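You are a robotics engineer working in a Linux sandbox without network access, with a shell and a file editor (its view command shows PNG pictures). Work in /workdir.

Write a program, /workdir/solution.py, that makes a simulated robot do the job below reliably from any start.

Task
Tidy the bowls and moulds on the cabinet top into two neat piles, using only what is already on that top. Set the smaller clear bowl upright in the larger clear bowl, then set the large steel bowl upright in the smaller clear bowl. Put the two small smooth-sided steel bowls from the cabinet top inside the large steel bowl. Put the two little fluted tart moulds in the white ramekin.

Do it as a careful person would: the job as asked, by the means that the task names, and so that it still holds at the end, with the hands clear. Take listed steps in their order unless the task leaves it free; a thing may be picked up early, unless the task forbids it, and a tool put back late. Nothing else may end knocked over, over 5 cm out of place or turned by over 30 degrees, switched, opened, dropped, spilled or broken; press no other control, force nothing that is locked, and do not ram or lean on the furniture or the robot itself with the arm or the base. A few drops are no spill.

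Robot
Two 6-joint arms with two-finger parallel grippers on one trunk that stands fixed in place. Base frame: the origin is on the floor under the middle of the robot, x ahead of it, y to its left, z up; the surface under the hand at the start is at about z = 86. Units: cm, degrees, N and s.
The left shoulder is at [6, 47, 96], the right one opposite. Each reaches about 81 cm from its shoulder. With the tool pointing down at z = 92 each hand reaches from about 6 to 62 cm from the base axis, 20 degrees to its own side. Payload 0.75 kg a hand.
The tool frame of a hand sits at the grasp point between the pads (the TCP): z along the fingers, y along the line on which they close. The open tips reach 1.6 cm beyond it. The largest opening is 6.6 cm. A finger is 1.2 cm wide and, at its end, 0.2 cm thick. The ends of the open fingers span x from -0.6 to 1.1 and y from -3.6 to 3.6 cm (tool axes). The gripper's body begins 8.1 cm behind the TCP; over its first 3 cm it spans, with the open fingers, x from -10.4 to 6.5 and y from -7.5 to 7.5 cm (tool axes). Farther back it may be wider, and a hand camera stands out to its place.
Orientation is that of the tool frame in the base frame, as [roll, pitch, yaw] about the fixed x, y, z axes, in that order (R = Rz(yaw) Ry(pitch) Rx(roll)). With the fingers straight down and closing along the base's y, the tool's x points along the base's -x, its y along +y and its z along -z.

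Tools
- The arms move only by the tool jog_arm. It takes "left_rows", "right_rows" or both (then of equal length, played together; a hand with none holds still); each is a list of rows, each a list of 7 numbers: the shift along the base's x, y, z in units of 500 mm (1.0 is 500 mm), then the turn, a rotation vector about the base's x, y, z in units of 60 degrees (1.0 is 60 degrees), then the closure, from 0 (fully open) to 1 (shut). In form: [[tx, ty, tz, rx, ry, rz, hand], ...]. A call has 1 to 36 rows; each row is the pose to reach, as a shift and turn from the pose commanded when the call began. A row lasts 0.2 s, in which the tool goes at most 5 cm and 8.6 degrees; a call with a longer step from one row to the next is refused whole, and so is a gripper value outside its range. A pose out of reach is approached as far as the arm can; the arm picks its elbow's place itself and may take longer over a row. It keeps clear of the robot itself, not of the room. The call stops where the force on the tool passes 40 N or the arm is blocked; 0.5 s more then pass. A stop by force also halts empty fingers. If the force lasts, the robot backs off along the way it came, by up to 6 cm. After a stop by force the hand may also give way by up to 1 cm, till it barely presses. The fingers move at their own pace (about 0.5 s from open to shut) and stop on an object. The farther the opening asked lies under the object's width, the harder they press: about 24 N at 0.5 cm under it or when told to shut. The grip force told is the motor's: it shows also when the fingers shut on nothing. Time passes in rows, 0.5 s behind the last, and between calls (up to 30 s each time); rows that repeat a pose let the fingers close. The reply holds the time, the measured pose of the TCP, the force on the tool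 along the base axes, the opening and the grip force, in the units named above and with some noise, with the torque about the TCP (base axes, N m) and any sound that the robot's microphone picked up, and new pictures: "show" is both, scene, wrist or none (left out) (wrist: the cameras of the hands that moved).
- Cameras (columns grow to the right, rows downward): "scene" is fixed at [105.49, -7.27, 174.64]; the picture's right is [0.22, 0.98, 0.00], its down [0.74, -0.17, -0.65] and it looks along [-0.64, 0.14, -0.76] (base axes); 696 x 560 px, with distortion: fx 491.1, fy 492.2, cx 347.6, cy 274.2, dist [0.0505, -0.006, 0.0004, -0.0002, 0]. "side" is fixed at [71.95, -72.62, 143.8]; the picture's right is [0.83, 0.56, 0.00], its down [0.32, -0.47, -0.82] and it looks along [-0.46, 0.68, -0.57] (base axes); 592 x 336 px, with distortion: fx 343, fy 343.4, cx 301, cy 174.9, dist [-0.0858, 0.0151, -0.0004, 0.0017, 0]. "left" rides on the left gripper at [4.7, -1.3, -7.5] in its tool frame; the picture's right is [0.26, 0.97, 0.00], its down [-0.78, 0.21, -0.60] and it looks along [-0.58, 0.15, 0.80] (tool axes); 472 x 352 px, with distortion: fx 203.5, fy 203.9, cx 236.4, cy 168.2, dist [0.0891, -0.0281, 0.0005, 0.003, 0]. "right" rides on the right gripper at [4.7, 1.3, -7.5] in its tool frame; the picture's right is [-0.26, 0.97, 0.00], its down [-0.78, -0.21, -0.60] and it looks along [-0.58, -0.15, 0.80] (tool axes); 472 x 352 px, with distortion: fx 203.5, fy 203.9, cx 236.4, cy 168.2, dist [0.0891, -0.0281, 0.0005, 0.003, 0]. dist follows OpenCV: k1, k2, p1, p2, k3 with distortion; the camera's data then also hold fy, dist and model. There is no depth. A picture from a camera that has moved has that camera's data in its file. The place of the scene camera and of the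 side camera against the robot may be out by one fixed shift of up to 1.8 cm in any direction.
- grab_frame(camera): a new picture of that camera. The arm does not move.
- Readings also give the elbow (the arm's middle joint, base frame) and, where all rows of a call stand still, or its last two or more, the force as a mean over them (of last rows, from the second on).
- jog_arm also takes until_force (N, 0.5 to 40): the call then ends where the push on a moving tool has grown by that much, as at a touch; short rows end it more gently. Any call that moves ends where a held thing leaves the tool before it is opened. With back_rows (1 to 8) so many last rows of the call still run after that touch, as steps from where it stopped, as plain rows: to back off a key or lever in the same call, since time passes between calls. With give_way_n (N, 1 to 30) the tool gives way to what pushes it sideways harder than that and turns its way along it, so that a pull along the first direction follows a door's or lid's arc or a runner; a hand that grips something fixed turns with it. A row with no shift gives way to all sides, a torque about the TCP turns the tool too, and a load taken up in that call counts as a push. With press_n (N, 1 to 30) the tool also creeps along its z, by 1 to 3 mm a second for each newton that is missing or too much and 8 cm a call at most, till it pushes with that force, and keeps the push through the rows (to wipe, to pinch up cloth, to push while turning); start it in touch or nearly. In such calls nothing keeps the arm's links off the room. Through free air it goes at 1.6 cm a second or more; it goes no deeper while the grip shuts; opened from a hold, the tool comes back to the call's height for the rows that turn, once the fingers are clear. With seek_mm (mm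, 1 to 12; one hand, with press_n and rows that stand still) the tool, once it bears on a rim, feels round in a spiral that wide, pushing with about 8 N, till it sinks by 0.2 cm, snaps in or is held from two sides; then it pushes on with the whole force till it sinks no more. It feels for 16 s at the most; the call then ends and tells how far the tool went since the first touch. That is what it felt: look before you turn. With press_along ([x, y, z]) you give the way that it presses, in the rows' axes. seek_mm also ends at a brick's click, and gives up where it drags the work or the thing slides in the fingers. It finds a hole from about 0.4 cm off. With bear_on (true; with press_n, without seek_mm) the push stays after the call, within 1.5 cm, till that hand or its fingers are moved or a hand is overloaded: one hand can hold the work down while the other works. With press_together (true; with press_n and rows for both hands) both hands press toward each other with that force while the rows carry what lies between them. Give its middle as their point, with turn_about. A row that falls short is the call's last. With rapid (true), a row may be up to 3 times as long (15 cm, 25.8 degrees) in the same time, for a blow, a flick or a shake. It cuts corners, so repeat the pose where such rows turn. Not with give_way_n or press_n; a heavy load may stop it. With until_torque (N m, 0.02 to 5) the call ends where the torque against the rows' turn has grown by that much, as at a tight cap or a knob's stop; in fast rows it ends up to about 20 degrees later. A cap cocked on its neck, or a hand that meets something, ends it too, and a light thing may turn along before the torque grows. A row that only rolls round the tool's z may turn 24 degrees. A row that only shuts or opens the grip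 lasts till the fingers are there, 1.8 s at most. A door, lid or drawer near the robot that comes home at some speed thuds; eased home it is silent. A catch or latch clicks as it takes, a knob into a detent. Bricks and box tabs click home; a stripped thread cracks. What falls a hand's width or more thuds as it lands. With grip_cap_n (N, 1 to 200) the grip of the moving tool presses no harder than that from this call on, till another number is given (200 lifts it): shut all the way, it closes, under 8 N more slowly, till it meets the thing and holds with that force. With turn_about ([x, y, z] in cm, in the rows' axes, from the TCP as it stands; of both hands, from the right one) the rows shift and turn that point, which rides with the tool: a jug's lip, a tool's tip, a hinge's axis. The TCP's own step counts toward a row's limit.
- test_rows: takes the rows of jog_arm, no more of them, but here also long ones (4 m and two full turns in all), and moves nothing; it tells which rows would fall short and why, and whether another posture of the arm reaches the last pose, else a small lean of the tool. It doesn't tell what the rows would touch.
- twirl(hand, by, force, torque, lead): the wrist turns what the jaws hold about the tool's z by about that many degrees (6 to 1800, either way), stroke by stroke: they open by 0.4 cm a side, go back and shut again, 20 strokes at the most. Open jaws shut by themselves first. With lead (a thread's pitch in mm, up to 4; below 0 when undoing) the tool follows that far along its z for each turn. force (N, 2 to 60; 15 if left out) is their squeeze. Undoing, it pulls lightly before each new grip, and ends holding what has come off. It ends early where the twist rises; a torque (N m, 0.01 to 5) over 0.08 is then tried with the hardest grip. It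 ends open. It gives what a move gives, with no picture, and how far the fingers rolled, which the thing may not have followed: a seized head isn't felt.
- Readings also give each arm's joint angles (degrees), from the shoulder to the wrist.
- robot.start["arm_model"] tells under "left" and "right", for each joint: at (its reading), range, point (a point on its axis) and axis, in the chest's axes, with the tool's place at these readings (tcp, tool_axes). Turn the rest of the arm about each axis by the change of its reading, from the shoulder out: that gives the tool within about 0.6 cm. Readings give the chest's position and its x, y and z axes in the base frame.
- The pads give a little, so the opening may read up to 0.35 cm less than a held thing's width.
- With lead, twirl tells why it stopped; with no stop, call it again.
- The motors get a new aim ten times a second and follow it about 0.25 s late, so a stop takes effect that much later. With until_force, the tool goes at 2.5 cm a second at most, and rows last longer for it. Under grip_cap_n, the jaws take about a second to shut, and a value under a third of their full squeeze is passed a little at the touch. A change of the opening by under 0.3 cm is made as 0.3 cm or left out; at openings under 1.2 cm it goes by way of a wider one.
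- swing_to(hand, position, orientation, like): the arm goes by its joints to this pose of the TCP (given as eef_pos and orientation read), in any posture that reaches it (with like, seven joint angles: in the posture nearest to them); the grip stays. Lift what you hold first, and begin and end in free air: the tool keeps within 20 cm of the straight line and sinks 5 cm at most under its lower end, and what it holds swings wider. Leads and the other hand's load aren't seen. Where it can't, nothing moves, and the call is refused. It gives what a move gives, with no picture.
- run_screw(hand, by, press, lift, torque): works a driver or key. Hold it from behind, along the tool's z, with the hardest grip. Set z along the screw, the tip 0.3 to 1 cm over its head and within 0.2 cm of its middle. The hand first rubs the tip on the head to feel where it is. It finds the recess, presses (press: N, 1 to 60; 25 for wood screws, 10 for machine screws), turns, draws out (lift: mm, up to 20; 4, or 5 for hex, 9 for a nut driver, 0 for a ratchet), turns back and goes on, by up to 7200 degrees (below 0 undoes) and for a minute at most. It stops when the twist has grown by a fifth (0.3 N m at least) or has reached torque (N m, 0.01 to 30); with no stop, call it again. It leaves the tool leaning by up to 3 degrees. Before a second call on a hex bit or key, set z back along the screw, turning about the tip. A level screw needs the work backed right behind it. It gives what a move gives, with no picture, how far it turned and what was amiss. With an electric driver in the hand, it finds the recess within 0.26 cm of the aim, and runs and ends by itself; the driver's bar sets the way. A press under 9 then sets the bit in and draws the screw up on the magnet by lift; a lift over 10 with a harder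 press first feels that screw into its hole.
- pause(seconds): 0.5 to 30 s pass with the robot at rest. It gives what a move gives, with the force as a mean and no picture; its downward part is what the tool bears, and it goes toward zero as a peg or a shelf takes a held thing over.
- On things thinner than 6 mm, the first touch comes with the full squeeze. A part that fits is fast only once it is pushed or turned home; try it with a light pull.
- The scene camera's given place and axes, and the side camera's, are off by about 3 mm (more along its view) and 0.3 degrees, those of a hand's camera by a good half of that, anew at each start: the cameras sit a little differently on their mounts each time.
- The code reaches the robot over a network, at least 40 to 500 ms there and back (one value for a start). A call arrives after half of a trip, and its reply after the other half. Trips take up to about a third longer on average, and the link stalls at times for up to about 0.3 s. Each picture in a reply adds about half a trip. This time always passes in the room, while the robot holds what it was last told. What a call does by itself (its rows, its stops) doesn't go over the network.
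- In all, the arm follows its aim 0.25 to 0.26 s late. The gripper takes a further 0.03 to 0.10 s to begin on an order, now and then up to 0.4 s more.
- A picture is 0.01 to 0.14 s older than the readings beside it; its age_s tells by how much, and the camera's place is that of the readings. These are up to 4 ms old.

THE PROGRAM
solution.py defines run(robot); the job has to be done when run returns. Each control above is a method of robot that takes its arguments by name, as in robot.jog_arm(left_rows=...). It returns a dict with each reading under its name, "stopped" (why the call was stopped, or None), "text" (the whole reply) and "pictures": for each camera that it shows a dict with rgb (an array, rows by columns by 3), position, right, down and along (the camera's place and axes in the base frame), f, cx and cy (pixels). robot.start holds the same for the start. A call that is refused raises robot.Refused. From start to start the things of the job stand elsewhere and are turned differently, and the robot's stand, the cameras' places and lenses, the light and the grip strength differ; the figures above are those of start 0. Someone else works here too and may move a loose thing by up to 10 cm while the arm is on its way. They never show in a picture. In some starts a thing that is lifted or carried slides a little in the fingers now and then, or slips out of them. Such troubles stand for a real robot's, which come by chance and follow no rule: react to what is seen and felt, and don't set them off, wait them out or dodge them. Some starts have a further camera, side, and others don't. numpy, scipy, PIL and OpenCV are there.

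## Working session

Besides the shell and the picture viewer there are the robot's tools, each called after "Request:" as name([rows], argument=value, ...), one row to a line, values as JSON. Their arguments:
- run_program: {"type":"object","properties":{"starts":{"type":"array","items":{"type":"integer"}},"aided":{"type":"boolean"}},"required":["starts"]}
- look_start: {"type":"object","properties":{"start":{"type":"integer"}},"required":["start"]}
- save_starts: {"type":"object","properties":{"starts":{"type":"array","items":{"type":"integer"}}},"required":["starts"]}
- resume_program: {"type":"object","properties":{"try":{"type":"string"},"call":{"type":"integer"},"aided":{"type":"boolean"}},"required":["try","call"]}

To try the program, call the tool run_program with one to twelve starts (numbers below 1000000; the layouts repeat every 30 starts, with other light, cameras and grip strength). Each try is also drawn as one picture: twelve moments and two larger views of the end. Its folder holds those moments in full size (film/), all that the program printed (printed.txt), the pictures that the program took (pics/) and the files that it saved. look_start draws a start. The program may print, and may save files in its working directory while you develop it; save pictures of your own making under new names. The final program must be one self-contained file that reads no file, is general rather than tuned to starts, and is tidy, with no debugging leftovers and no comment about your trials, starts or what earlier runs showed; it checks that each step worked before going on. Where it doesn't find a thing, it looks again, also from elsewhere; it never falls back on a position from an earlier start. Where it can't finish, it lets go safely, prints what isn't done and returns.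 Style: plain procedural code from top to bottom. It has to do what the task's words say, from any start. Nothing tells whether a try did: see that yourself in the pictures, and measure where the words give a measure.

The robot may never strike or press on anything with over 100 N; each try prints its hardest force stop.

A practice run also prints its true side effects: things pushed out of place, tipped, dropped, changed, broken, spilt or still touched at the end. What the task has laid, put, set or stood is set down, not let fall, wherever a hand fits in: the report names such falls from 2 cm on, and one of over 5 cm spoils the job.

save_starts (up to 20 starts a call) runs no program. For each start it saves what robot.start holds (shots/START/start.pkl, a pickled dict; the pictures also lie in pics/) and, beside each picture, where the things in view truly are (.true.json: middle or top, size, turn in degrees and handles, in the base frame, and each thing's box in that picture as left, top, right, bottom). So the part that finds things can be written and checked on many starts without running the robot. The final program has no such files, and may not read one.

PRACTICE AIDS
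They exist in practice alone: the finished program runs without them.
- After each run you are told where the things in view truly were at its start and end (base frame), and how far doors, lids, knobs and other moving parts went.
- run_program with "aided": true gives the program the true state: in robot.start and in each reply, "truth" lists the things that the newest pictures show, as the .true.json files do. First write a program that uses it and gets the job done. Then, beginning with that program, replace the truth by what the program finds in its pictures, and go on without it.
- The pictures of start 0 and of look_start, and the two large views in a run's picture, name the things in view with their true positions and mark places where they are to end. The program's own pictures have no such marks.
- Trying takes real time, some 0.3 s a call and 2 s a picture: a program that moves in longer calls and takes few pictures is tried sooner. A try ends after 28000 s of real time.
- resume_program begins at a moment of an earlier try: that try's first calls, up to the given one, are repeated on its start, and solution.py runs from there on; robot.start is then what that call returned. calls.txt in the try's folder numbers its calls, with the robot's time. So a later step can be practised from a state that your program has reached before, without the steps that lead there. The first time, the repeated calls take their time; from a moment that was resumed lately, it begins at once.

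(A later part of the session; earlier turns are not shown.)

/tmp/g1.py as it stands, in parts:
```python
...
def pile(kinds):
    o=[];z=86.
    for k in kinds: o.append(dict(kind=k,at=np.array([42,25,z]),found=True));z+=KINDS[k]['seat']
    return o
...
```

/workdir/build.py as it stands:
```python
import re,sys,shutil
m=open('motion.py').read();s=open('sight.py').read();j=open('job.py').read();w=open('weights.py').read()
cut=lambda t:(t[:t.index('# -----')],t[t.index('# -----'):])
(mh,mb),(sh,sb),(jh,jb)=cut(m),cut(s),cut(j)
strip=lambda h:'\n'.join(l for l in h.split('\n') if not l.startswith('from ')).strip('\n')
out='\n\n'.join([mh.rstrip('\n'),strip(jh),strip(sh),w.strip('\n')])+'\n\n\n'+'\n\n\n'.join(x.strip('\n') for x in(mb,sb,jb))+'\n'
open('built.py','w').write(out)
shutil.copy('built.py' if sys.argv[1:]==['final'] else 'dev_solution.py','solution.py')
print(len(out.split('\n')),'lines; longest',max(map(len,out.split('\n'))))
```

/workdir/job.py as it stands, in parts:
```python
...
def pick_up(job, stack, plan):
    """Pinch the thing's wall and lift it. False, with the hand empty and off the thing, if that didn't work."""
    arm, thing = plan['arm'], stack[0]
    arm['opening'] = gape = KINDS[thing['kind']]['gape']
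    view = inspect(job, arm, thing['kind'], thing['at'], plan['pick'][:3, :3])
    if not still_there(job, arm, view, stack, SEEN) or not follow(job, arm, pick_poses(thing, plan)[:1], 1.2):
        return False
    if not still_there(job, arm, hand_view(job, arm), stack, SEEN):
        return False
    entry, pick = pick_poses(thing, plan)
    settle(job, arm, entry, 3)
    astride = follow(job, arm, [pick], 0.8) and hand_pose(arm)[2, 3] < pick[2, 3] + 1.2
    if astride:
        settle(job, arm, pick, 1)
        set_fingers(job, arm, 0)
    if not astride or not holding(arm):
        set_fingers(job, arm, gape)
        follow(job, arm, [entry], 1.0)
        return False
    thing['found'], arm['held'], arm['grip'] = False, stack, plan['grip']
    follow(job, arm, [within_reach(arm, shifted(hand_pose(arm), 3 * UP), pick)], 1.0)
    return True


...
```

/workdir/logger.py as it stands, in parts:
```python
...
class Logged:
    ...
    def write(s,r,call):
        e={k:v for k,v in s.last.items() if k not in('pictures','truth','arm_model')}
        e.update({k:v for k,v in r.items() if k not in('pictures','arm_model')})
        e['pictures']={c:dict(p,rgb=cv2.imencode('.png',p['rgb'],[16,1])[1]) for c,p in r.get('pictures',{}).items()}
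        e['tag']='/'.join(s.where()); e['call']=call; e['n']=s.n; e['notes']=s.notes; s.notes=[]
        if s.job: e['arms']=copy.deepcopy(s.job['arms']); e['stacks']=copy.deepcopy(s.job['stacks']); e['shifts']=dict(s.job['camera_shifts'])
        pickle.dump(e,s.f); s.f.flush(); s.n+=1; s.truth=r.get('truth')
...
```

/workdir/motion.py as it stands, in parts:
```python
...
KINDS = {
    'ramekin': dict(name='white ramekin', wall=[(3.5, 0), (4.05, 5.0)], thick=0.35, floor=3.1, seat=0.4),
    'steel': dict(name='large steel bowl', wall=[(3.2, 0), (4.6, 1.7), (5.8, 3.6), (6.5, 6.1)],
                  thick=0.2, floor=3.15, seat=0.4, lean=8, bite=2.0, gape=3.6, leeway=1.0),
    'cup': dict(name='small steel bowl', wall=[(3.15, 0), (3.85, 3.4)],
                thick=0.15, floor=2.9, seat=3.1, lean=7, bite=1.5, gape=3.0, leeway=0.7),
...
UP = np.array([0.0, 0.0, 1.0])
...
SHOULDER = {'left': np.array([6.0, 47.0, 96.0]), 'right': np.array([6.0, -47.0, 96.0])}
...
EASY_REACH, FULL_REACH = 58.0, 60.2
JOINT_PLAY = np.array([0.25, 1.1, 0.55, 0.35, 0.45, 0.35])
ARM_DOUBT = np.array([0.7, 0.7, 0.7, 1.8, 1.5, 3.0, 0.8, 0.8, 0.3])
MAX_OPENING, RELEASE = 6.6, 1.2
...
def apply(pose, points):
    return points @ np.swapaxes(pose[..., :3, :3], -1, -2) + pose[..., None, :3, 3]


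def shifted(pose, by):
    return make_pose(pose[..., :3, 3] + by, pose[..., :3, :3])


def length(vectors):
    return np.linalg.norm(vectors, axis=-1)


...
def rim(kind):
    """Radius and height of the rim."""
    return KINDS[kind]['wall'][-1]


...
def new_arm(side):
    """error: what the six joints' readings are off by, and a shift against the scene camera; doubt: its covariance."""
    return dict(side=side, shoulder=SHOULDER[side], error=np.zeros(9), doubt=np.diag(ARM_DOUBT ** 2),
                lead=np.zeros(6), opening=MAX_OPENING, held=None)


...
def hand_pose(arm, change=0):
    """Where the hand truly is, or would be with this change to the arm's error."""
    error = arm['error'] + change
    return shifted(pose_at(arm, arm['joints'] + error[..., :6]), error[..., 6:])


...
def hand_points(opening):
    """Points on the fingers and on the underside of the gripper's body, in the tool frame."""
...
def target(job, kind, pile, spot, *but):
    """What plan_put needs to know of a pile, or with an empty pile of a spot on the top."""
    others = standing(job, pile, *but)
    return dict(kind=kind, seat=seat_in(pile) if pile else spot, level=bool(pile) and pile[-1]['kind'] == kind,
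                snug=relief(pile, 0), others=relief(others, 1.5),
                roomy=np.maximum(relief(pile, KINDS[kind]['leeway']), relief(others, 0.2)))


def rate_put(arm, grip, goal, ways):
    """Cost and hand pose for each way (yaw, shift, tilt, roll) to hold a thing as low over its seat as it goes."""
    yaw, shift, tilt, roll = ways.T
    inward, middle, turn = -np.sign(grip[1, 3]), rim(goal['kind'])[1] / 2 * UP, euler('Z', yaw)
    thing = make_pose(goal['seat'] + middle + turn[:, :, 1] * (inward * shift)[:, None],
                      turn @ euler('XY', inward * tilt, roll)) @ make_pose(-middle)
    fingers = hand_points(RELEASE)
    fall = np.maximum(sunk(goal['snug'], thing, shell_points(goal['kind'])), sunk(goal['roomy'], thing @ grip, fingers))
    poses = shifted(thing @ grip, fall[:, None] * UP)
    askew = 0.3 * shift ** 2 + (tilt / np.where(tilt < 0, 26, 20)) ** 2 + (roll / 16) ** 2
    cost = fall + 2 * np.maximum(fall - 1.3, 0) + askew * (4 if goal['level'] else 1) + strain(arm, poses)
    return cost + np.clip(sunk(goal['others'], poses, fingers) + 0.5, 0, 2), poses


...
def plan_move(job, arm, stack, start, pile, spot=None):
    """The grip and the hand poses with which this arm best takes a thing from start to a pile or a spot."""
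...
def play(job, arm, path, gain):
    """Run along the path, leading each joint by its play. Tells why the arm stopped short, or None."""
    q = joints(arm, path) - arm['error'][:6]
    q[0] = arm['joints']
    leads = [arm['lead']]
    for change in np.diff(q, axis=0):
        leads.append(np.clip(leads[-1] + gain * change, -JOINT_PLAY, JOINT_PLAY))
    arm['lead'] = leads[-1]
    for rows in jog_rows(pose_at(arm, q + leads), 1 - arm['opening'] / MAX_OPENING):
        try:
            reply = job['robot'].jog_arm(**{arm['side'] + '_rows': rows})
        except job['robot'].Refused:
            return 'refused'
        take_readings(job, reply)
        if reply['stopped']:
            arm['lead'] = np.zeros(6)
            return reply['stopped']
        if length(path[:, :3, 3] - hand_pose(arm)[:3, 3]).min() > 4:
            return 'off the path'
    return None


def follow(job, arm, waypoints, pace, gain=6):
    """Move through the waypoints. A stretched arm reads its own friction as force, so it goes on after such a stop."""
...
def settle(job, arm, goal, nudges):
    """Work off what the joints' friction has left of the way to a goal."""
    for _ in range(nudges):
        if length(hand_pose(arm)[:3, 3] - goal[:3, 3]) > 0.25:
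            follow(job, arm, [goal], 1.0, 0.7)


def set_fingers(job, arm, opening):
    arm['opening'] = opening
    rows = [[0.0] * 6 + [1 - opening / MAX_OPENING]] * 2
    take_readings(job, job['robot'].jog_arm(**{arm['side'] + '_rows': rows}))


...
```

```bash
cd /workdir && export OMP_NUM_THREADS=1 OPENBLAS_NUM_THREADS=1 && cp built.py keep/built_011.py && python3 - <<'E'
m=open('motion.py').read();j=open('job.py').read()
def rep(t,a,b):
    assert t.count(a)==1,a
    return t.replace(a,b)
m=rep(m,"JOINT_PLAY = np.array([0.25, 1.1, 0.55, 0.35, 0.45, 0.35])","JOINT_PLAY = np.array([0.13, 1.2, 0.35, 0.1, 0.17, 0.1])")
m=rep(m,"""    arm['lead'] = leads[-1]
""","""    for change in np.diff(q + leads, axis=0):
        arm['lead'] = np.clip(arm['lead'] + change, -JOINT_PLAY, JOINT_PLAY)
""")
m=rep(m,"""        if length(hand_pose(arm)[:3, 3] - goal[:3, 3]) > 0.25:
            follow(job, arm, [goal], 1.0, 0.7)
""","""        miss = length(hand_pose(arm)[:3, 3] - goal[:3, 3])
        if miss > 0.25:
            follow(job, arm, [goal], 1.0, 0.7 if miss < 0.6 else 6)
""")
m=rep(m,"    fingers = hand_points(RELEASE)\n","    fingers = hand_points(RELEASE + 0.8 * goal['level'])\n")
j=rep(j,"""    astride = follow(job, arm, [pick], 0.8) and hand_pose(arm)[2, 3] < pick[2, 3] + 1.2
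    if astride:
        settle(job, arm, pick, 1)
        set_fingers(job, arm, 0)
""","""    if follow(job, arm, [pick], 0.8) and hand_pose(arm)[2, 3] < pick[2, 3] + 1.6:
        settle(job, arm, pick, 1)
    short = hand_pose(arm)[2, 3] - pick[2, 3]
    astride = short < 0.5 * KINDS[thing['kind']]['bite']
    if astride:
        set_fingers(job, arm, 0)
""")
j=rep(j,"False, stack, plan['grip']\n","False, stack, shifted(plan['grip'], short * UP)\n")
open('motion.py','w').write(m);open('job.py','w').write(j)
E
cat t_plan2.py | head -40; cat > t_lev.py <<'E'
from job import *
import motion
np.set_printoptions(precision=2,suppress=True)
job=dict(arms={s:new_arm(s) for s in SHOULDER})
def T(k,x,y,z): return dict(kind=k,at=np.array([x,y,z],float),found=True)
for x,y in((34,-20),(49,-24),(44,0)):
  for pile,k,st in(([T('ramekin',x,y,86)],'mould',(34,-37)),([T('ramekin',x,y,86),T('mould',x,y,86.4)],'mould',(34,-37)),([T('big',x+15,y+10,86),T('mid',x+15,y+10,86.4),T('steel',x+15,y+10,86.8),T('cup',x+15,y+10,87.2)],'cup',(34,-37))):
    stack=[T(k,*st,86)];job['stacks']=[pile,stack];p=plan_move(job,job['arms']['right'],stack,stack[0]['at'],pile)
    P=p['put']@np.linalg.inv(p['grip']);c=apply(P,rim(k)[1]/2*UP[None])[0];print(k,len(pile),round(p['cost'],1),c-[*pile[0]['at'][:2],0],np.degrees(np.arccos(P[2,2])).round())
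E
python3 t_lev.py
```

```text
from t_plan import *
rng=np.random.default_rng(int(sys.argv[1]));n=0
for s in range(int(sys.argv[1]),30,2):
  for kind in('mid','steel','mid','steel','cup','mould'):
    job=layout(s);st=[x for x in job['stacks'] if x[0]['kind']==kind][0];pile=[x for x in job['stacks'] if x[0]['kind']==('ramekin' if kind=='mould' else 'big')][0]
    for k in ['mid','steel'][:{'mid':0,'steel':1,'cup':2,'mould':0}[kind]]:
        x=[x for x in job['stacks'] if x[0]['kind']==k][0];x[0]['at']=seat_in(pile);pile.append(x[0]);job['stacks']=[y for y in job['stacks'] if y is not x]
    for _ in range(50):
        a=rng.uniform(0,7);p=st[0]['at']+rng.uniform(7,10)*np.array([np.cos(a),np.sin(a),0])
        if room(p[None],kind,standing(job,st))[0]>.3 and p[0]>29+rim(kind)[0]*.6: break
    st[0]['at']=p;pl=plan_step(job,st,pile);n+=1
    if not pl or pl['cost']>6: print(s,kind,p[:2].round(0),'d%.0f'%min(length((p-x)[:2]) for x in SHOULDER.values()),'gap%.1f'%room(p[None],kind,standing(job,st))[0],pl and ('%.1f'%pl['cost'],pl['spot']))
print(n)
mould 1 1.7 [-0.01 -0.01 88.45] 26.0
mould 2 1.5 [-0.13 -0.37 90.26] 7.0
cup 4 0.0 [ 0.  0. 92.] 0.0
mould 1 1.7 [-0.   -0.   88.45] 26.0
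mould 2 1.5 [ 0.36  0.14 90.26] 7.0
cup 4 1.0 [-0.   -0.06 92.13] 2.0
mould 1 2.3 [ 0.05  0.   88.93] 23.0
mould 2 1.5 [ 0.28  0.26 90.19] 8.0
cup 4 13.6 [ 0.13 -0.29 93.39] 20.0
```

```bash
cd /workdir && export OMP_NUM_THREADS=1 OPENBLAS_NUM_THREADS=1 && python3 - <<'E'
m=open('motion.py').read()
def rep(t,a,b):
    assert t.count(a)==1,a
    return t.replace(a,b)
m=rep(m,"""    yaw, shift, tilt, roll = ways.T
""","""    yaw, shift, tilt, roll = (ways * [1, not goal['level'], 1, 1]).T
""")
m=rep(m,'''    """What plan_put needs to know of a pile, or with an empty pile of a spot on the top."""
''','''    """What plan_put needs to know of a pile, or with an empty pile of a spot on the top.
    level: the thing goes onto its twin, where it has to come down centred and clear of the fingers."""
''')
open('motion.py','w').write(m)
E
python3 t_lev.py; time python3 t_plan.py | tail -32
```

```text
mould 1 1.7 [-0.01 -0.01 88.45] 26.0
mould 2 2.0 [ 0.    0.   90.55] 11.0
cup 4 0.0 [ 0.  0. 92.] 0.0
mould 1 1.7 [-0.   -0.   88.45] 26.0
mould 2 2.0 [ 0.    0.   90.54] 11.0
cup 4 1.1 [ 0.   -0.   92.13] 2.0
mould 1 2.3 [ 0.05  0.   88.93] 23.0
mould 2 2.1 [ 0.   -0.   90.65] 9.0
cup 4 13.8 [ 0.   -0.   93.17] 20.0Traceback (most recent call last):
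  File "/workdir/t_plan.py", line 24, in <module>
    for s in eval(sys.argv[1]): sim(s)
                  ~~~~~~~~^^^
IndexError: list index out of range

real	0m0.249s
user	0m0.227s
sys	0m0.024s
```

```bash
cd /workdir && export OMP_NUM_THREADS=1 OPENBLAS_NUM_THREADS=1 && python3 build.py && (python3 t_plan.py "range(0,30,2)" > v/p0.txt & python3 t_plan.py "range(1,30,2)" > v/p1.txt; wait; cat v/p0.txt v/p1.txt | cut -c1-150)
```

```text
1061 lines; longest 120
0 miL2.7/39 stR0.5/0 cuR1.9/28 cuL2.5/40 moR1.8/0 moR2.0/0 2s
2 miL2.4/27 stR*3.2/0 stL2.2/-40 cuL2.9/28 cuL1.7/40 moR1.7/0 moR2.7/14 3s
4 miL*7.7/0 miR6.7/39 stR2.9/40 cuR5.8/28 cuL*4.0/0 cuR3.0/40 moR1.9/0 moR2.0/0 6s
6 miL1.2/15 stR2.0/-28 cuL1.6/-28 cuL0.7/-28 moR1.9/0 moR2.0/0 2s
8 miL1.6/-27 stR3.1/40 cuL2.0/28 cuL1.0/28 moR1.7/0 moR2.0/0 2s
10 miL1.9/27 stR2.8/40 cuL2.5/28 cuL1.5/-40 moR1.7/0 moR2.0/0 2s
12 miL1.3/15 stR2.0/-28 cuL1.6/-28 cuL0.7/-28 moR1.7/0 moR2.0/0 2s
14 miL1.8/27 stR1.3/-28 cuR1.7/-28 cuL1.5/28 moR1.7/0 moR2.2/0 2s
16 miL2.3/-27 stR2.7/40 cuL2.8/28 cuL1.6/-40 moR1.7/0 moR2.0/0 2s
18 miL1.3/15 stR2.0/-28 cuL1.6/-28 cuL0.7/-28 moR1.7/0 moR2.0/0 2s
20 miL2.5/-39 stR*3.2/-40 stL2.2/-40 cuL3.2/28 cuL1.9/40 moL2.3/14 moR2.3/0 4s
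22 miL2.4/-27 stR3.7/40 cuL3.0/28 cuL1.7/40 moR1.9/0 moR2.1/0 2s
24 miL1.8/27 stR1.3/-28 cuR1.7/-28 cuL1.5/28 moR1.7/0 moR2.2/0 2s
26 miL1.8/27 stR1.4/15 cuL2.4/28 cuL1.5/28 moR1.9/0 moR2.0/0 2s
28 miL1.4/-15 stR3.9/40 cuL1.6/-28 cuL0.7/-28 moR1.7/0 moR2.0/0 2s
1 miL3.6/39 stR1.7/-28 cuR2.3/-28 cuL*2.4/0 cuR1.4/28 moR1.9/0 moR2.0/0 3s
3 miL2.7/-39 stR1.2/15 cuR2.1/28 cuL2.2/40 moR1.9/0 moR2.0/0 2s
5 miL4.0/-39 stR1.9/28 cuR2.6/28 cuR1.7/-40 moR1.7/0 moR2.0/0 2s
7 miL1.8/27 stR1.3/-28 cuR1.7/-28 cuL1.5/28 moR1.7/0 moR2.2/0 2s
9 miL2.7/39 stR0.5/0 cuR1.2/-15 cuL2.4/40 moR1.7/0 moR2.1/0 2s
11 miL1.8/27 stR1.3/-28 cuR1.7/-28 cuL1.5/28 moR1.9/0 moR2.0/0 2s
13 miL2.3/-27 stR2.3/-40 cuL2.8/28 cuL1.6/-40 moR1.7/0 moR2.0/0 2s
15 miL2.9/39 stR2.0/-28 cuR2.8/28 cuL2.4/40 moR1.7/0 moR2.0/0 2s
17 miL2.5/-39 stR1.3/-28 cuR1.7/-28 cuR1.7/-40 moR1.9/0 moR2.1/0 2s
19 miL1.8/27 stR1.3/-28 cuR1.7/-28 cuL1.5/28 moR1.9/0 moR2.0/0 2s
21 miL*4.0/0 miR3.0/-39 stR2.2/-40 cuR3.2/28 cuL*2.8/0 cuR1.8/40 moR1.8/0 moR2.0/0 4s
23 miL1.3/15 stR2.0/-28 cuL1.6/-28 cuL0.7/-28 moR1.7/0 moR2.0/0 2s
25 miL2.6/-39 stR1.9/-28 cuR2.7/28 cuL2.2/40 moR1.8/0 moR2.0/0 2s
27 miL2.3/27 stR1.4/-28 cuL3.0/28 cuL1.7/40 moR1.7/0 moR2.2/0 2s
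29 miL2.5/-39 stR*3.3/0 stL2.3/-40 cuL3.3/28 cuL1.9/40 moR1.7/0 moR2.0/0 3s
```

Request:
run_program(starts=[69,62,68,70,71,72,74,76,77,78,79,94], aided=true)

```text
start 69: the program ran to its end; ended at 284 s after 208 calls; force stops 0; side effects: none; picture: runs/012_start69/film.png
truly, at the start (base frame, cm): clear bowl middle [64.5, 20.7, 89.4], turned 137.0 degrees; glass bowl top [53.0, -7.0, 86.4], turned 90.0 degrees; issue bowl middle [49.9, -27.8, 89.0], turned 4.0 degrees; glass bowl top [64.5, 20.7, 86.4], turned 137.0 degrees; small steel bowl middle [37.7, 3.4, 87.7], turned -178.0 degrees; store bowl top [49.9, -27.8, 86.4], turned 4.0 degrees; small steel bowl middle [44.7, 15.2, 87.7], turned -63.0 degrees; tart mould middle [32.4, -6.1, 87.4], turned -46.0 degrees; ramekin top [32.9, -21.4, 86.4], turned -160.0 degrees; tart mould middle [33.9, -35.7, 87.4], turned -44.0 degrees; ramekin middle [32.7, -21.5, 88.5], turned -160.0 degrees; clear bowl middle [53.0, -7.0, 90.0], turned 90.0 degrees
truly, at the end (base frame, cm): clear bowl middle [52.8, -7.6, 89.8], turned 82.0 degrees; glass bowl top [52.9, -7.2, 86.4], turned 88.0 degrees; issue bowl middle [52.4, -7.6, 89.8], turned 18.0 degrees; glass bowl top [52.8, -7.6, 86.8], turned 82.0 degrees; small steel bowl middle [52.1, -7.4, 88.9], turned 140.0 degrees; store bowl top [52.4, -7.6, 87.2], turned 18.0 degrees; small steel bowl middle [52.5, -7.7, 92.1], turned -55.0 degrees; tart mould middle [33.3, -21.3, 89.3], turned -111.0 degrees; ramekin top [33.3, -21.2, 86.4], turned -158.0 degrees; tart mould middle [33.3, -21.3, 87.8], turned -50.0 degrees; ramekin middle [33.1, -21.3, 88.5], turned -158.0 degrees; tea towel middle [57.1, -59.9, 86.1], its own corners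 [[74.8, -80.7, 86.1], [71.7, -38.4, 86.1], [40.1, -39.7, 86.1], [43.2, -82.0, 86.2]], 100% lying open; baking cabinet drawer nine middle [44.9, -51.0, 71.1], slid to 0.0 (shut 0.0, open 36.8)
truly, parts that move: baking cabinet drawer nine slides from 0 (shut) to 368 (open) mm: 0 at the start, 0 to 0 on the way, 0 at the end; baking cabinet drawer one slides from 0 (shut) to 368 (open) mm: 0 at the start, 0 to 0 on the way, 0 at the end; baking cabinet drawer five slides from 0 (shut) to 368 (open) mm: 0 at the start, 0 to 0 on the way, 0 at the end; baking cabinet drawer six slides from 0 (shut) to 368 (open) mm: 0 at the start, 0 to 0 on the way, 0 at the end

start 62: the program ran to its end; ended at 319 s after 231 calls; force stops 0; side effects: none; picture: runs/012_start62/film.png
truly, at the start (base frame, cm): clear bowl middle [62.3, 38.2, 89.4], turned 25.0 degrees; glass bowl top [64.9, 10.3, 86.4], turned 154.0 degrees; issue bowl middle [59.2, -14.6, 89.0], turned -1.0 degrees; glass bowl top [62.3, 38.2, 86.4], turned 25.0 degrees; small steel bowl middle [32.5, 22.0, 87.7], turned -75.0 degrees; store bowl top [59.2, -14.6, 86.4], turned -1.0 degrees; small steel bowl middle [37.2, 37.2, 87.7], turned 116.0 degrees; tart mould middle [43.6, 8.3, 87.4], turned -74.0 degrees; ramekin top [38.3, -7.4, 86.4], turned 66.0 degrees; tart mould middle [45.4, -19.2, 87.4], turned -170.0 degrees; ramekin middle [38.4, -7.2, 88.5], turned 66.0 degrees
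truly, at the end (base frame, cm): clear bowl middle [65.1, 9.9, 89.8], turned -21.0 degrees; issue bowl middle [64.8, 9.8, 89.8], turned 49.0 degrees; small steel bowl middle [64.7, 9.7, 88.9], turned -112.0 degrees; small steel bowl middle [64.9, 10.1, 92.1], turned 84.0 degrees; tart mould middle [38.0, -6.8, 89.3], turned -99.0 degrees; ramekin top [38.1, -6.8, 86.4], turned 66.0 degrees; tart mould middle [38.0, -6.8, 87.8], turned -139.0 degrees; tea towel middle [57.1, -44.9, 86.1], its own corners [[74.8, -65.7, 86.1], [71.7, -23.5, 86.1], [40.1, -24.8, 86.1], [43.2, -67.0, 86.2]], 100% lying open
truly, parts that move: baking cabinet drawer one slides from 0 (shut) to 368 (open) mm: 0 at the start, 0 to 0 on the way, 0 at the end; baking cabinet drawer five slides from 0 (shut) to 368 (open) mm: 0 at the start, 0 to 0 on the way, 0 at the end; baking cabinet drawer nine slides from 0 (shut) to 368 (open) mm: 0 at the start, 0 to 0 on the way, 0 at the end; baking cabinet drawer two slides from 0 (shut) to 368 (open) mm: 0 at the start, 0 to 0 on the way, 0 at the end

start 68: the program ran to its end; ended at 291 s after 202 calls; force stops 0; side effects: none; picture: runs/012_start68/film.png
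truly, at the start (base frame, cm): clear bowl middle [62.6, 28.9, 89.4], turned 142.0 degrees; glass bowl top [57.5, 4.6, 86.4], turned 180.0 degrees; issue bowl middle [66.0, -17.1, 89.0], turned -89.0 degrees; glass bowl top [62.6, 28.9, 86.4], turned 142.0 degrees; small steel bowl middle [32.9, 13.2, 87.7], turned 144.0 degrees; store bowl top [66.0, -17.1, 86.4], turned -89.0 degrees; small steel bowl middle [36.4, 28.5, 87.7], turned -39.0 degrees; tart mould middle [32.9, -0.3, 87.4], turned -166.0 degrees; ramekin top [46.7, -16.4, 86.4], turned 52.0 degrees; tart mould middle [34.6, -33.5, 87.4], turned -152.0 degrees; ramekin middle [46.8, -16.2, 88.5], turned 52.0 degrees; clear bowl middle [57.5, 4.6, 90.0], turned 180.0 degrees; baking cabinet drawer five middle [44.9, 1.0, 71.1], slid to 0.0 (shut 0.0, open 36.8)
truly, at the end (base frame, cm): clear bowl middle [57.7, 4.6, 89.8], turned 120.0 degrees; glass bowl top [57.8, 4.8, 86.4], turned 179.0 degrees; issue bowl middle [57.5, 4.6, 89.8], turned -62.0 degrees; glass bowl top [57.7, 4.6, 86.8], turned 120.0 degrees; small steel bowl middle [57.4, 4.7, 88.9], turned 100.0 degrees; store bowl top [57.5, 4.6, 87.2], turned -62.0 degrees; small steel bowl middle [57.6, 4.4, 92.1], turned -53.0 degrees; tart mould middle [45.4, -17.5, 89.5], turned 178.0 degrees; ramekin top [45.5, -17.3, 86.4], turned 50.0 degrees; tea towel middle [57.1, -49.9, 86.1], its own corners [[74.8, -70.7, 86.1], [71.7, -28.5, 86.1], [40.1, -29.8, 86.1], [43.2, -72.0, 86.2]], 100% lying open; ramekin middle [45.6, -17.2, 88.5], turned 50.0 degrees
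truly, parts that move: baking cabinet drawer five slides from 0 (shut) to 368 (open) mm: 0 at the start, 0 to 0 on the way, 0 at the end; baking cabinet drawer one slides from 0 (shut) to 368 (open) mm: 0 at the start, 0 to 0 on the way, 0 at the end; baking cabinet drawer nine slides from 0 (shut) to 368 (open) mm: 0 at the start, 0 to 0 on the way, 0 at the end; baking cabinet drawer six slides from 0 (shut) to 368 (open) mm: 0 at the start, 0 to 0 on the way, 0 at the end; baking cabinet drawer two slides from 0 (shut) to 368 (open) mm: 0 at the start, 0 to 0 on the way, 0 at the end; baking cabinet drawer ten slides from 0 (shut) to 368 (open) mm: 0 at the start, 0 to 0 on the way, 0 at the end

start 70: the program ran to its end; ended at 249 s after 195 calls; force stops 0; side effects: none; picture: runs/012_start70/film.png
truly, at the start (base frame, cm): clear bowl middle [63.6, 26.3, 89.4], turned -20.0 degrees; glass bowl top [58.0, 3.0, 86.4], turned 90.0 degrees; issue bowl middle [64.5, -18.2, 89.0], turned -33.0 degrees; glass bowl top [63.6, 26.3, 86.4], turned -20.0 degrees; small steel bowl middle [37.9, 13.1, 87.7], turned 57.0 degrees; store bowl top [64.5, -18.2, 86.4], turned -33.0 degrees; small steel bowl middle [42.0, 35.7, 87.7], turned 101.0 degrees; tart mould middle [39.2, 2.1, 87.4], turned -82.0 degrees; ramekin top [41.0, -10.0, 86.4], turned 90.0 degrees; tart mould middle [46.1, -19.6, 87.4], turned -58.0 degrees; ramekin middle [41.0, -9.8, 88.5], turned 90.0 degrees; clear bowl middle [58.0, 3.0, 90.0], turned 90.0 degrees
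truly, at the end (base frame, cm): clear bowl middle [58.6, 2.9, 89.8], turned -21.0 degrees; glass bowl top [58.4, 3.1, 86.4], turned 90.0 degrees; issue bowl middle [58.8, 3.1, 89.8], turned 35.0 degrees; glass bowl top [58.6, 2.9, 86.8], turned -21.0 degrees; small steel bowl middle [58.9, 3.0, 88.9], turned 22.0 degrees; store bowl top [58.8, 3.1, 87.2], turned 35.0 degrees; small steel bowl middle [59.0, 2.9, 92.1], turned 23.0 degrees; tart mould middle [39.6, -11.4, 89.3], turned -112.0 degrees; ramekin top [39.7, -11.2, 86.4], turned 90.0 degrees; tart mould middle [39.6, -11.4, 87.8], turned -50.0 degrees; tea towel middle [62.1, -49.9, 86.1], its own corners [[79.8, -70.7, 86.1], [76.7, -28.5, 86.1], [45.1, -29.8, 86.1], [48.2, -72.0, 86.2]], 100% lying open; ramekin middle [39.7, -11.0, 88.5], turned 90.0 degrees
truly, parts that move: baking cabinet drawer five slides from 0 (shut) to 368 (open) mm: 0 at the start, 0 to 0 on the way, 0 at the end; baking cabinet drawer one slides from 0 (shut) to 368 (open) mm: 0 at the start, 0 to 0 on the way, 0 at the end; baking cabinet drawer six slides from 0 (shut) to 368 (open) mm: 0 at the start, 0 to 0 on the way, 0 at the end; baking cabinet drawer nine slides from 0 (shut) to 368 (open) mm: 0 at the start, 0 to 0 on the way, 0 at the end

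start 71: the program ran to its end; ended at 328 s after 220 calls; force stops 0; side effects: none; picture: runs/012_start71/film.png
truly, at the start (base frame, cm): clear bowl middle [56.8, 27.0, 89.4], turned 111.0 degrees; glass bowl top [53.0, -2.0, 86.4], turned 90.0 degrees; issue bowl middle [58.8, -24.7, 89.0], turned 173.0 degrees; glass bowl top [56.8, 27.0, 86.4], turned 111.0 degrees; small steel bowl middle [33.5, 5.6, 87.7], turned -89.0 degrees; store bowl top [58.8, -24.7, 86.4], turned 173.0 degrees; small steel bowl middle [33.3, 18.7, 87.7], turned -70.0 degrees; tart mould middle [34.5, -4.4, 87.4], turned 173.0 degrees; ramekin top [33.4, -14.6, 86.4], turned 41.0 degrees; tart mould middle [32.4, -26.4, 87.4], turned 92.0 degrees; ramekin middle [33.6, -14.5, 88.5], turned 41.0 degrees; clear bowl middle [53.0, -2.0, 90.0], turned 90.0 degrees; baking cabinet drawer five middle [44.9, -4.0, 71.1], slid to 0.0 (shut 0.0, open 36.8)
truly, at the end (base frame, cm): clear bowl middle [53.1, -2.0, 89.8], turned 119.0 degrees; glass bowl top [52.9, -1.8, 86.4], turned 89.0 degrees; issue bowl middle [52.9, -2.3, 89.8], turned -180.0 degrees; glass bowl top [53.1, -2.0, 86.8], turned 119.0 degrees; small steel bowl middle [52.7, -2.3, 88.9], turned -151.0 degrees; store bowl top [52.9, -2.3, 87.2], turned -180.0 degrees; small steel bowl middle [52.9, -2.4, 92.1], turned -91.0 degrees; tart mould middle [33.2, -14.9, 87.8], turned -110.0 degrees; ramekin top [33.3, -14.8, 86.4], turned 40.0 degrees; tart mould middle [33.2, -14.9, 89.3], turned 78.0 degrees; ramekin middle [33.4, -14.6, 88.5], turned 40.0 degrees; tea towel middle [57.1, -54.9, 86.1], its own corners [[74.8, -75.7, 86.1], [71.7, -33.4, 86.1], [40.1, -34.7, 86.1], [43.2, -77.0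, 86.2]], 100% lying open
truly, parts that move: baking cabinet drawer five slides from 0 (shut) to 368 (open) mm: 0 at the start, 0 to 0 on the way, 0 at the end; baking cabinet drawer nine slides from 0 (shut) to 368 (open) mm: 0 at the start, 0 to 0 on the way, 0 at the end; baking cabinet drawer one slides from 0 (shut) to 368 (open) mm: 0 at the start, 0 to 0 on the way, 0 at the end; baking cabinet drawer two slides from 0 (shut) to 368 (open) mm: 0 at the start, 0 to 0 on the way, 0 at the end; baking cabinet drawer six slides from 0 (shut) to 368 (open) mm: 0 at the start, 0 to 0 on the way, 0 at the end

start 72: the program ran to its end; ended at 302 s after 198 calls; force stops 0; side effects: none; picture: runs/012_start72/film.png
truly, at the start (base frame, cm): clear bowl middle [63.0, 31.1, 89.4], turned -46.0 degrees; glass bowl top [53.0, 3.0, 86.4], turned 90.0 degrees; issue bowl middle [61.8, -19.8, 89.0], turned -25.0 degrees; glass bowl top [63.0, 31.1, 86.4], turned -46.0 degrees; small steel bowl middle [33.0, 13.7, 87.7], turned -170.0 degrees; store bowl top [61.8, -19.8, 86.4], turned -25.0 degrees; small steel bowl middle [37.0, 26.3, 87.7], turned -106.0 degrees; tart mould middle [33.3, 2.3, 87.4], turned -160.0 degrees; ramekin top [36.3, -9.1, 86.4], turned 117.0 degrees; tart mould middle [34.3, -19.4, 87.4], turned -178.0 degrees; ramekin middle [36.2, -8.9, 88.5], turned 117.0 degrees; clear bowl middle [53.0, 3.0, 90.0], turned 90.0 degrees; baking cabinet drawer five middle [44.9, 1.0, 71.1], slid to 0.0 (shut 0.0, open 36.8)
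truly, at the end (base frame, cm): clear bowl middle [53.4, 2.9, 89.8], turned -56.0 degrees; issue bowl middle [53.7, 2.9, 89.8], turned -34.0 degrees; small steel bowl middle [53.7, 2.9, 88.9], turned 133.0 degrees; store bowl top [53.7, 2.9, 87.2], turned -34.0 degrees; small steel bowl middle [53.5, 2.7, 91.7], turned -120.0 degrees; tart mould middle [35.7, -10.3, 89.3], turned -167.0 degrees; ramekin top [35.6, -10.2, 86.4], turned 113.0 degrees; tart mould middle [35.7, -10.3, 87.8], turned -167.0 degrees; tea towel middle [57.1, -49.9, 86.1], its own corners [[74.8, -70.7, 86.1], [71.7, -28.5, 86.1], [40.1, -29.8, 86.1], [43.2, -72.0, 86.2]], 100% lying open; baking cabinet drawer nine middle [44.9, -41.0, 71.1], slid to 0.0 (shut 0.0, open 36.8); ramekin middle [35.5, -10.0, 88.5], turned 113.0 degrees
truly, parts that move: baking cabinet drawer five slides from 0 (shut) to 368 (open) mm: 0 at the start, 0 to 0 on the way, 0 at the end; baking cabinet drawer one slides from 0 (shut) to 368 (open) mm: 0 at the start, 0 to 0 on the way, 0 at the end; baking cabinet drawer nine slides from 0 (shut) to 368 (open) mm: 0 at the start, 0 to 0 on the way, 0 at the end

start 74: the program ran to its end; ended at 257 s after 199 calls; force stops 0; side effects: none; picture: runs/012_start74/film.png
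truly, at the start (base frame, cm): clear bowl middle [54.7, 23.9, 89.4], turned 166.0 degrees; glass bowl top [53.0, -2.0, 86.4], turned 90.0 degrees; issue bowl middle [51.7, -20.3, 89.0], turned 90.0 degrees; glass bowl top [54.7, 23.9, 86.4], turned 166.0 degrees; small steel bowl middle [36.2, 10.1, 87.7], turned 111.0 degrees; store bowl top [51.7, -20.3, 86.4], turned 90.0 degrees; small steel bowl middle [36.5, 28.3, 87.7], turned 9.0 degrees; tart mould middle [32.1, -1.1, 87.4], turned -67.0 degrees; ramekin top [33.1, -21.9, 86.4], turned 5.0 degrees; tart mould middle [36.4, -35.5, 87.4], turned -179.0 degrees; ramekin middle [33.3, -21.9, 88.5], turned 5.0 degrees; clear bowl middle [53.0, -2.0, 90.0], turned 90.0 degrees; baking cabinet drawer five middle [44.9, -4.0, 71.1], slid to 0.0 (shut 0.0, open 36.8)
truly, at the end (base frame, cm): clear bowl middle [53.3, -1.8, 89.8], turned 161.0 degrees; glass bowl top [53.1, -1.6, 86.4], turned 88.0 degrees; issue bowl middle [53.7, -1.9, 89.8], turned 118.0 degrees; glass bowl top [53.3, -1.8, 86.8], turned 161.0 degrees; small steel bowl middle [53.9, -1.8, 88.9], turned 58.0 degrees; store bowl top [53.7, -1.9, 87.2], turned 118.0 degrees; small steel bowl middle [54.1, -1.9, 92.0], turned 11.0 degrees; tart mould middle [33.5, -21.1, 89.7], turned 115.0 degrees; ramekin top [33.5, -21.3, 86.4], turned 4.0 degrees; tart mould middle [33.6, -21.4, 87.8], turned -171.0 degrees; ramekin middle [33.7, -21.3, 88.5], turned 4.0 degrees; tea towel middle [57.1, -54.9, 86.1], its own corners [[74.8, -75.7, 86.1], [71.7, -33.5, 86.1], [40.1, -34.8, 86.1], [43.2, -77.0, 86.2]], 100% lying open; baking cabinet drawer nine middle [44.9, -46.0, 71.1], slid to 0.0 (shut 0.0, open 36.8)
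truly, parts that move: baking cabinet drawer five slides from 0 (shut) to 368 (open) mm: 0 at the start, 0 to 0 on the way, 0 at the end; baking cabinet drawer one slides from 0 (shut) to 368 (open) mm: 0 at the start, 0 to 0 on the way, 0 at the end; baking cabinet drawer nine slides from 0 (shut) to 368 (open) mm: 0 at the start, 0 to 0 on the way, 0 at the end

start 76: the program ran to its end; ended at 252 s after 190 calls; force stops 0; side effects: none; picture: runs/012_start76/film.png
truly, at the start (base frame, cm): clear bowl middle [54.3, 31.1, 89.4], turned 22.0 degrees; glass bowl top [58.5, 2.1, 86.4], turned 177.0 degrees; issue bowl middle [54.6, -19.0, 89.0], turned 71.0 degrees; glass bowl top [54.3, 31.1, 86.4], turned 22.0 degrees; small steel bowl middle [35.4, 14.0, 87.7], turned 16.0 degrees; store bowl top [54.6, -19.0, 86.4], turned 71.0 degrees; small steel bowl middle [35.0, 26.9, 87.7], turned 45.0 degrees; tart mould middle [35.9, 3.5, 87.4], turned 136.0 degrees; ramekin top [33.6, -9.2, 86.4], turned -110.0 degrees; tart mould middle [35.3, -20.5, 87.4], turned 55.0 degrees; ramekin middle [33.5, -9.4, 88.5], turned -110.0 degrees; clear bowl middle [58.5, 2.1, 90.0], turned 177.0 degrees; baking cabinet drawer five middle [44.9, 1.0, 71.1], slid to 0.0 (shut 0.0, open 36.8)
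truly, at the end (base frame, cm): clear bowl middle [59.0, 2.7, 89.8], turned 18.0 degrees; glass bowl top [59.0, 2.7, 86.4], turned 178.0 degrees; issue bowl middle [58.9, 2.9, 89.8], turned 115.0 degrees; glass bowl top [59.0, 2.7, 86.8], turned 18.0 degrees; small steel bowl middle [59.1, 2.7, 88.9], turned -8.0 degrees; store bowl top [58.9, 2.9, 87.2], turned 115.0 degrees; small steel bowl middle [58.8, 2.7, 92.0], turned -7.0 degrees; tart mould middle [33.4, -9.3, 89.3], turned 138.0 degrees; ramekin top [33.6, -9.2, 86.4], turned -109.0 degrees; tart mould middle [33.3, -9.3, 87.8], turned 77.0 degrees; tea towel middle [57.1, -49.9, 86.1], its own corners [[74.8, -70.7, 86.1], [71.7, -28.4, 86.1], [40.1, -29.7, 86.1], [43.2, -72.0, 86.2]], 100% lying open; ramekin middle [33.5, -9.4, 88.5], turned -109.0 degrees; baking cabinet drawer nine middle [44.9, -41.0, 71.1], slid to 0.0 (shut 0.0, open 36.8)
truly, parts that move: baking cabinet drawer five slides from 0 (shut) to 368 (open) mm: 0 at the start, 0 to 0 on the way, 0 at the end; baking cabinet drawer one slides from 0 (shut) to 368 (open) mm: 0 at the start, 0 to 0 on the way, 0 at the end; baking cabinet drawer nine slides from 0 (shut) to 368 (open) mm: 0 at the start, 0 to 0 on the way, 0 at the end; baking cabinet drawer six slides from 0 (shut) to 368 (open) mm: 0 at the start, 0 to 0 on the way, 0 at the end

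start 77: the program ran to its end; ended at 267 s after 203 calls; force stops 0; side effects: none; picture: runs/012_start77/film.png
truly, at the start (base frame, cm): clear bowl middle [55.9, 20.5, 89.4], turned 101.0 degrees; glass bowl top [54.5, -3.9, 86.4], turned 4.0 degrees; issue bowl middle [61.1, -24.6, 89.0], turned -173.0 degrees; glass bowl top [55.9, 20.5, 86.4], turned 101.0 degrees; small steel bowl middle [35.5, 3.6, 87.7], turned 83.0 degrees; store bowl top [61.1, -24.6, 86.4], turned -173.0 degrees; small steel bowl middle [35.3, 16.7, 87.7], turned -129.0 degrees; tart mould middle [38.4, -6.8, 87.4], turned -76.0 degrees; ramekin top [36.1, -17.3, 86.4], turned 65.0 degrees; tart mould middle [48.4, -26.3, 87.4], turned 101.0 degrees; ramekin middle [36.2, -17.1, 88.5], turned 65.0 degrees; clear bowl middle [54.5, -3.9, 90.0], turned 4.0 degrees
truly, at the end (base frame, cm): clear bowl middle [54.5, -4.0, 89.8], turned 87.0 degrees; glass bowl top [54.7, -3.9, 86.4], turned 3.0 degrees; issue bowl middle [54.7, -3.8, 89.8], turned -173.0 degrees; glass bowl top [54.5, -4.0, 86.8], turned 87.0 degrees; small steel bowl middle [54.7, -3.5, 88.9], turned 109.0 degrees; store bowl top [54.7, -3.8, 87.2], turned -173.0 degrees; small steel bowl middle [54.6, -3.6, 92.0], turned 179.0 degrees; tart mould middle [36.1, -17.1, 87.8], turned -141.0 degrees; ramekin top [36.2, -17.1, 86.4], turned 65.0 degrees; tart mould middle [36.1, -17.1, 89.4], turned 131.0 degrees; ramekin middle [36.2, -16.9, 88.5], turned 65.0 degrees; tea towel middle [57.1, -54.9, 86.1], its own corners [[74.8, -75.7, 86.1], [71.7, -33.5, 86.1], [40.1, -34.8, 86.1], [43.2, -77.0, 86.2]], 100% lying open; baking cabinet drawer nine middle [44.9, -46.0, 71.1], slid to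 0.0 (shut 0.0, open 36.8)
truly, parts that move: baking cabinet drawer nine slides from 0 (shut) to 368 (open) mm: 0 at the start, 0 to 0 on the way, 0 at the end; baking cabinet drawer one slides from 0 (shut) to 368 (open) mm: 0 at the start, 0 to 0 on the way, 0 at the end; baking cabinet drawer five slides from 0 (shut) to 368 (open) mm: 0 at the start, 0 to 0 on the way, 0 at the end

start 78: the program ran to its end; ended at 250 s after 206 calls; force stops 0; side effects: none; picture: runs/012_start78/film.png
truly, at the start (base frame, cm): clear bowl middle [66.7, 28.5, 89.4], turned -126.0 degrees; glass bowl top [53.0, 3.0, 86.4], turned 90.0 degrees; issue bowl middle [58.7, -19.3, 89.0], turned 62.0 degrees; glass bowl top [66.7, 28.5, 86.4], turned -126.0 degrees; small steel bowl middle [36.0, 11.4, 87.7], turned 47.0 degrees; store bowl top [58.7, -19.3, 86.4], turned 62.0 degrees; small steel bowl middle [40.2, 25.4, 87.7], turned -125.0 degrees; tart mould middle [32.3, -0.1, 87.4], turned 69.0 degrees; ramekin top [36.0, -10.0, 86.4], turned 90.0 degrees; tart mould middle [34.0, -21.0, 87.4], turned 28.0 degrees; ramekin middle [36.0, -9.8, 88.5], turned 90.0 degrees; clear bowl middle [53.0, 3.0, 90.0], turned 90.0 degrees; baking cabinet drawer five middle [44.9, 1.0, 71.1], slid to 0.0 (shut 0.0, open 36.8)
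truly, at the end (base frame, cm): clear bowl middle [52.9, 2.9, 89.8], turned -168.0 degrees; issue bowl middle [52.8, 3.0, 89.8], turned 58.0 degrees; small steel bowl middle [53.0, 3.1, 88.9], turned 73.0 degrees; store bowl top [52.8, 3.0, 87.2], turned 58.0 degrees; small steel bowl middle [53.0, 2.7, 92.1], turned -129.0 degrees; tart mould middle [35.3, -10.7, 87.8], turned 64.0 degrees; ramekin top [35.3, -10.5, 86.4], turned 92.0 degrees; tart mould middle [35.3, -10.7, 89.3], turned 16.0 degrees; tea towel middle [57.1, -49.9, 86.1], its own corners [[74.8, -70.7, 86.1], [71.7, -28.5, 86.1], [40.1, -29.8, 86.1], [43.2, -72.0, 86.2]], 100% lying open; ramekin middle [35.3, -10.3, 88.5], turned 92.0 degrees
truly, parts that move: baking cabinet drawer five slides from 0 (shut) to 368 (open) mm: 0 at the start, 0 to 0 on the way, 0 at the end; baking cabinet drawer one slides from 0 (shut) to 368 (open) mm: 0 at the start, 0 to 0 on the way, 0 at the end

start 79: the program ran to its end; ended at 252 s after 176 calls; force stops 0; side effects: none; picture: runs/012_start79/film.png
truly, at the start (base frame, cm): clear bowl middle [62.4, 19.5, 89.4], turned -177.0 degrees; glass bowl top [53.0, -2.0, 86.4], turned 90.0 degrees; issue bowl middle [56.8, -24.1, 89.0], turned -58.0 degrees; glass bowl top [62.4, 19.5, 86.4], turned -177.0 degrees; small steel bowl middle [33.0, 9.1, 87.7], turned 4.0 degrees; small steel bowl middle [37.3, 34.0, 87.7], turned -91.0 degrees; tart mould middle [33.6, -1.7, 87.4], turned -14.0 degrees; ramekin top [33.5, -12.4, 86.4], turned 89.0 degrees; tart mould middle [40.3, -26.3, 87.4], turned 114.0 degrees; ramekin middle [33.5, -12.2, 88.5], turned 89.0 degrees; clear bowl middle [53.0, -2.0, 90.0], turned 90.0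 degrees; baking cabinet drawer five middle [44.9, -4.0, 71.1], slid to 0.0 (shut 0.0, open 36.8)
truly, at the end (base frame, cm): clear bowl middle [52.7, -2.1, 89.8], turned 130.0 degrees; glass bowl top [52.8, -1.9, 86.4], turned 85.0 degrees; issue bowl middle [52.9, -2.3, 89.8], turned -52.0 degrees; glass bowl top [52.7, -2.1, 86.8], turned 130.0 degrees; small steel bowl middle [52.8, -1.9, 91.8], turned -12.0 degrees; store bowl top [52.9, -2.3, 87.2], turned -52.0 degrees; small steel bowl middle [52.8, -2.4, 88.9], turned -98.0 degrees; tart mould middle [33.5, -12.3, 87.8], turned -83.0 degrees; ramekin top [33.5, -12.3, 86.4], turned 87.0 degrees; tart mould middle [33.5, -12.3, 89.3], turned 145.0 degrees; tea towel middle [57.1, -54.9, 86.1], its own corners [[74.8, -75.7, 86.1], [71.7, -33.5, 86.1], [40.1, -34.8, 86.1], [43.2, -77.0, 86.2]], 100% lying open; ramekin middle [33.5, -12.1, 88.5], turned 87.0 degrees; baking cabinet drawer nine middle [44.9, -46.0, 71.1], slid to 0.0 (shut 0.0, open 36.8)
truly, parts that move: baking cabinet drawer five slides from 0 (shut) to 368 (open) mm: 0 at the start, 0 to 0 on the way, 0 at the end; baking cabinet drawer nine slides from 0 (shut) to 368 (open) mm: 0 at the start, 0 to 0 on the way, 0 at the end; baking cabinet drawer one slides from 0 (shut) to 368 (open) mm: 0 at the start, 0 to 0 on the way, 0 at the end; baking cabinet drawer two slides from 0 (shut) to 368 (open) mm: 0 at the start, 0 to 0 on the way, 0 at the end; baking cabinet drawer six slides from 0 (shut) to 368 (open) mm: 0 at the start, 0 to 0 on the way, 0 at the end

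start 94: the program ran to its end; ended at 430 s after 281 calls; force stops 1, the hardest at 40 N; side effects: none; picture: runs/012_start94/film.png
truly, at the start (base frame, cm): clear bowl middle [65.0, 23.6, 89.4], turned -117.0 degrees; glass bowl top [66.4, -7.0, 86.4], turned 91.0 degrees; issue bowl middle [67.2, -27.9, 89.0], turned -124.0 degrees; glass bowl top [65.0, 23.6, 86.4], turned -117.0 degrees; small steel bowl middle [40.6, 5.3, 87.7], turned -66.0 degrees; store bowl top [67.2, -27.9, 86.4], turned -124.0 degrees; small steel bowl middle [44.4, 26.6, 87.7], turned -103.0 degrees; tart mould middle [46.6, -7.2, 87.4], turned -45.0 degrees; ramekin top [38.4, -18.2, 86.4], turned -24.0 degrees; tart mould middle [45.5, -30.9, 87.4], turned 20.0 degrees; ramekin middle [38.6, -18.3, 88.5], turned -24.0 degrees; clear bowl middle [66.4, -7.0, 90.0], turned 91.0 degrees
truly, at the end (base frame, cm): clear bowl middle [66.4, -7.1, 89.8], turned -133.0 degrees; issue bowl middle [66.5, -6.9, 89.8], turned -73.0 degrees; small steel bowl middle [66.6, -7.1, 88.9], turned -52.0 degrees; small steel bowl middle [66.5, -7.2, 92.0], turned -102.0 degrees; tart mould middle [38.3, -17.9, 87.8], turned 144.0 degrees; ramekin top [38.1, -18.0, 86.4], turned -24.0 degrees; tart mould middle [38.3, -17.9, 89.3], turned 28.0 degrees; ramekin middle [38.3, -18.1, 88.5], turned -24.0 degrees
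truly, parts that move: baking cabinet drawer one slides from 0 (shut) to 368 (open) mm: 0 at the start, 0 to 0 on the way, 0 at the end; baking cabinet drawer five slides from 0 (shut) to 368 (open) mm: 0 at the start, 0 to 0 on the way, 0 at the end; baking cabinet drawer two slides from 0 (shut) to 368 (open) mm: 0 at the start, 0 to 0 on the way, 0 at the end; baking cabinet drawer six slides from 0 (shut) to 368 (open) mm: 0 at the start, 0 to 0 on the way, 0 at the end; baking cabinet drawer nine slides from 0 (shut) to 368 (open) mm: 0 at the start, 0 to 0 on the way, 0 at the end
```

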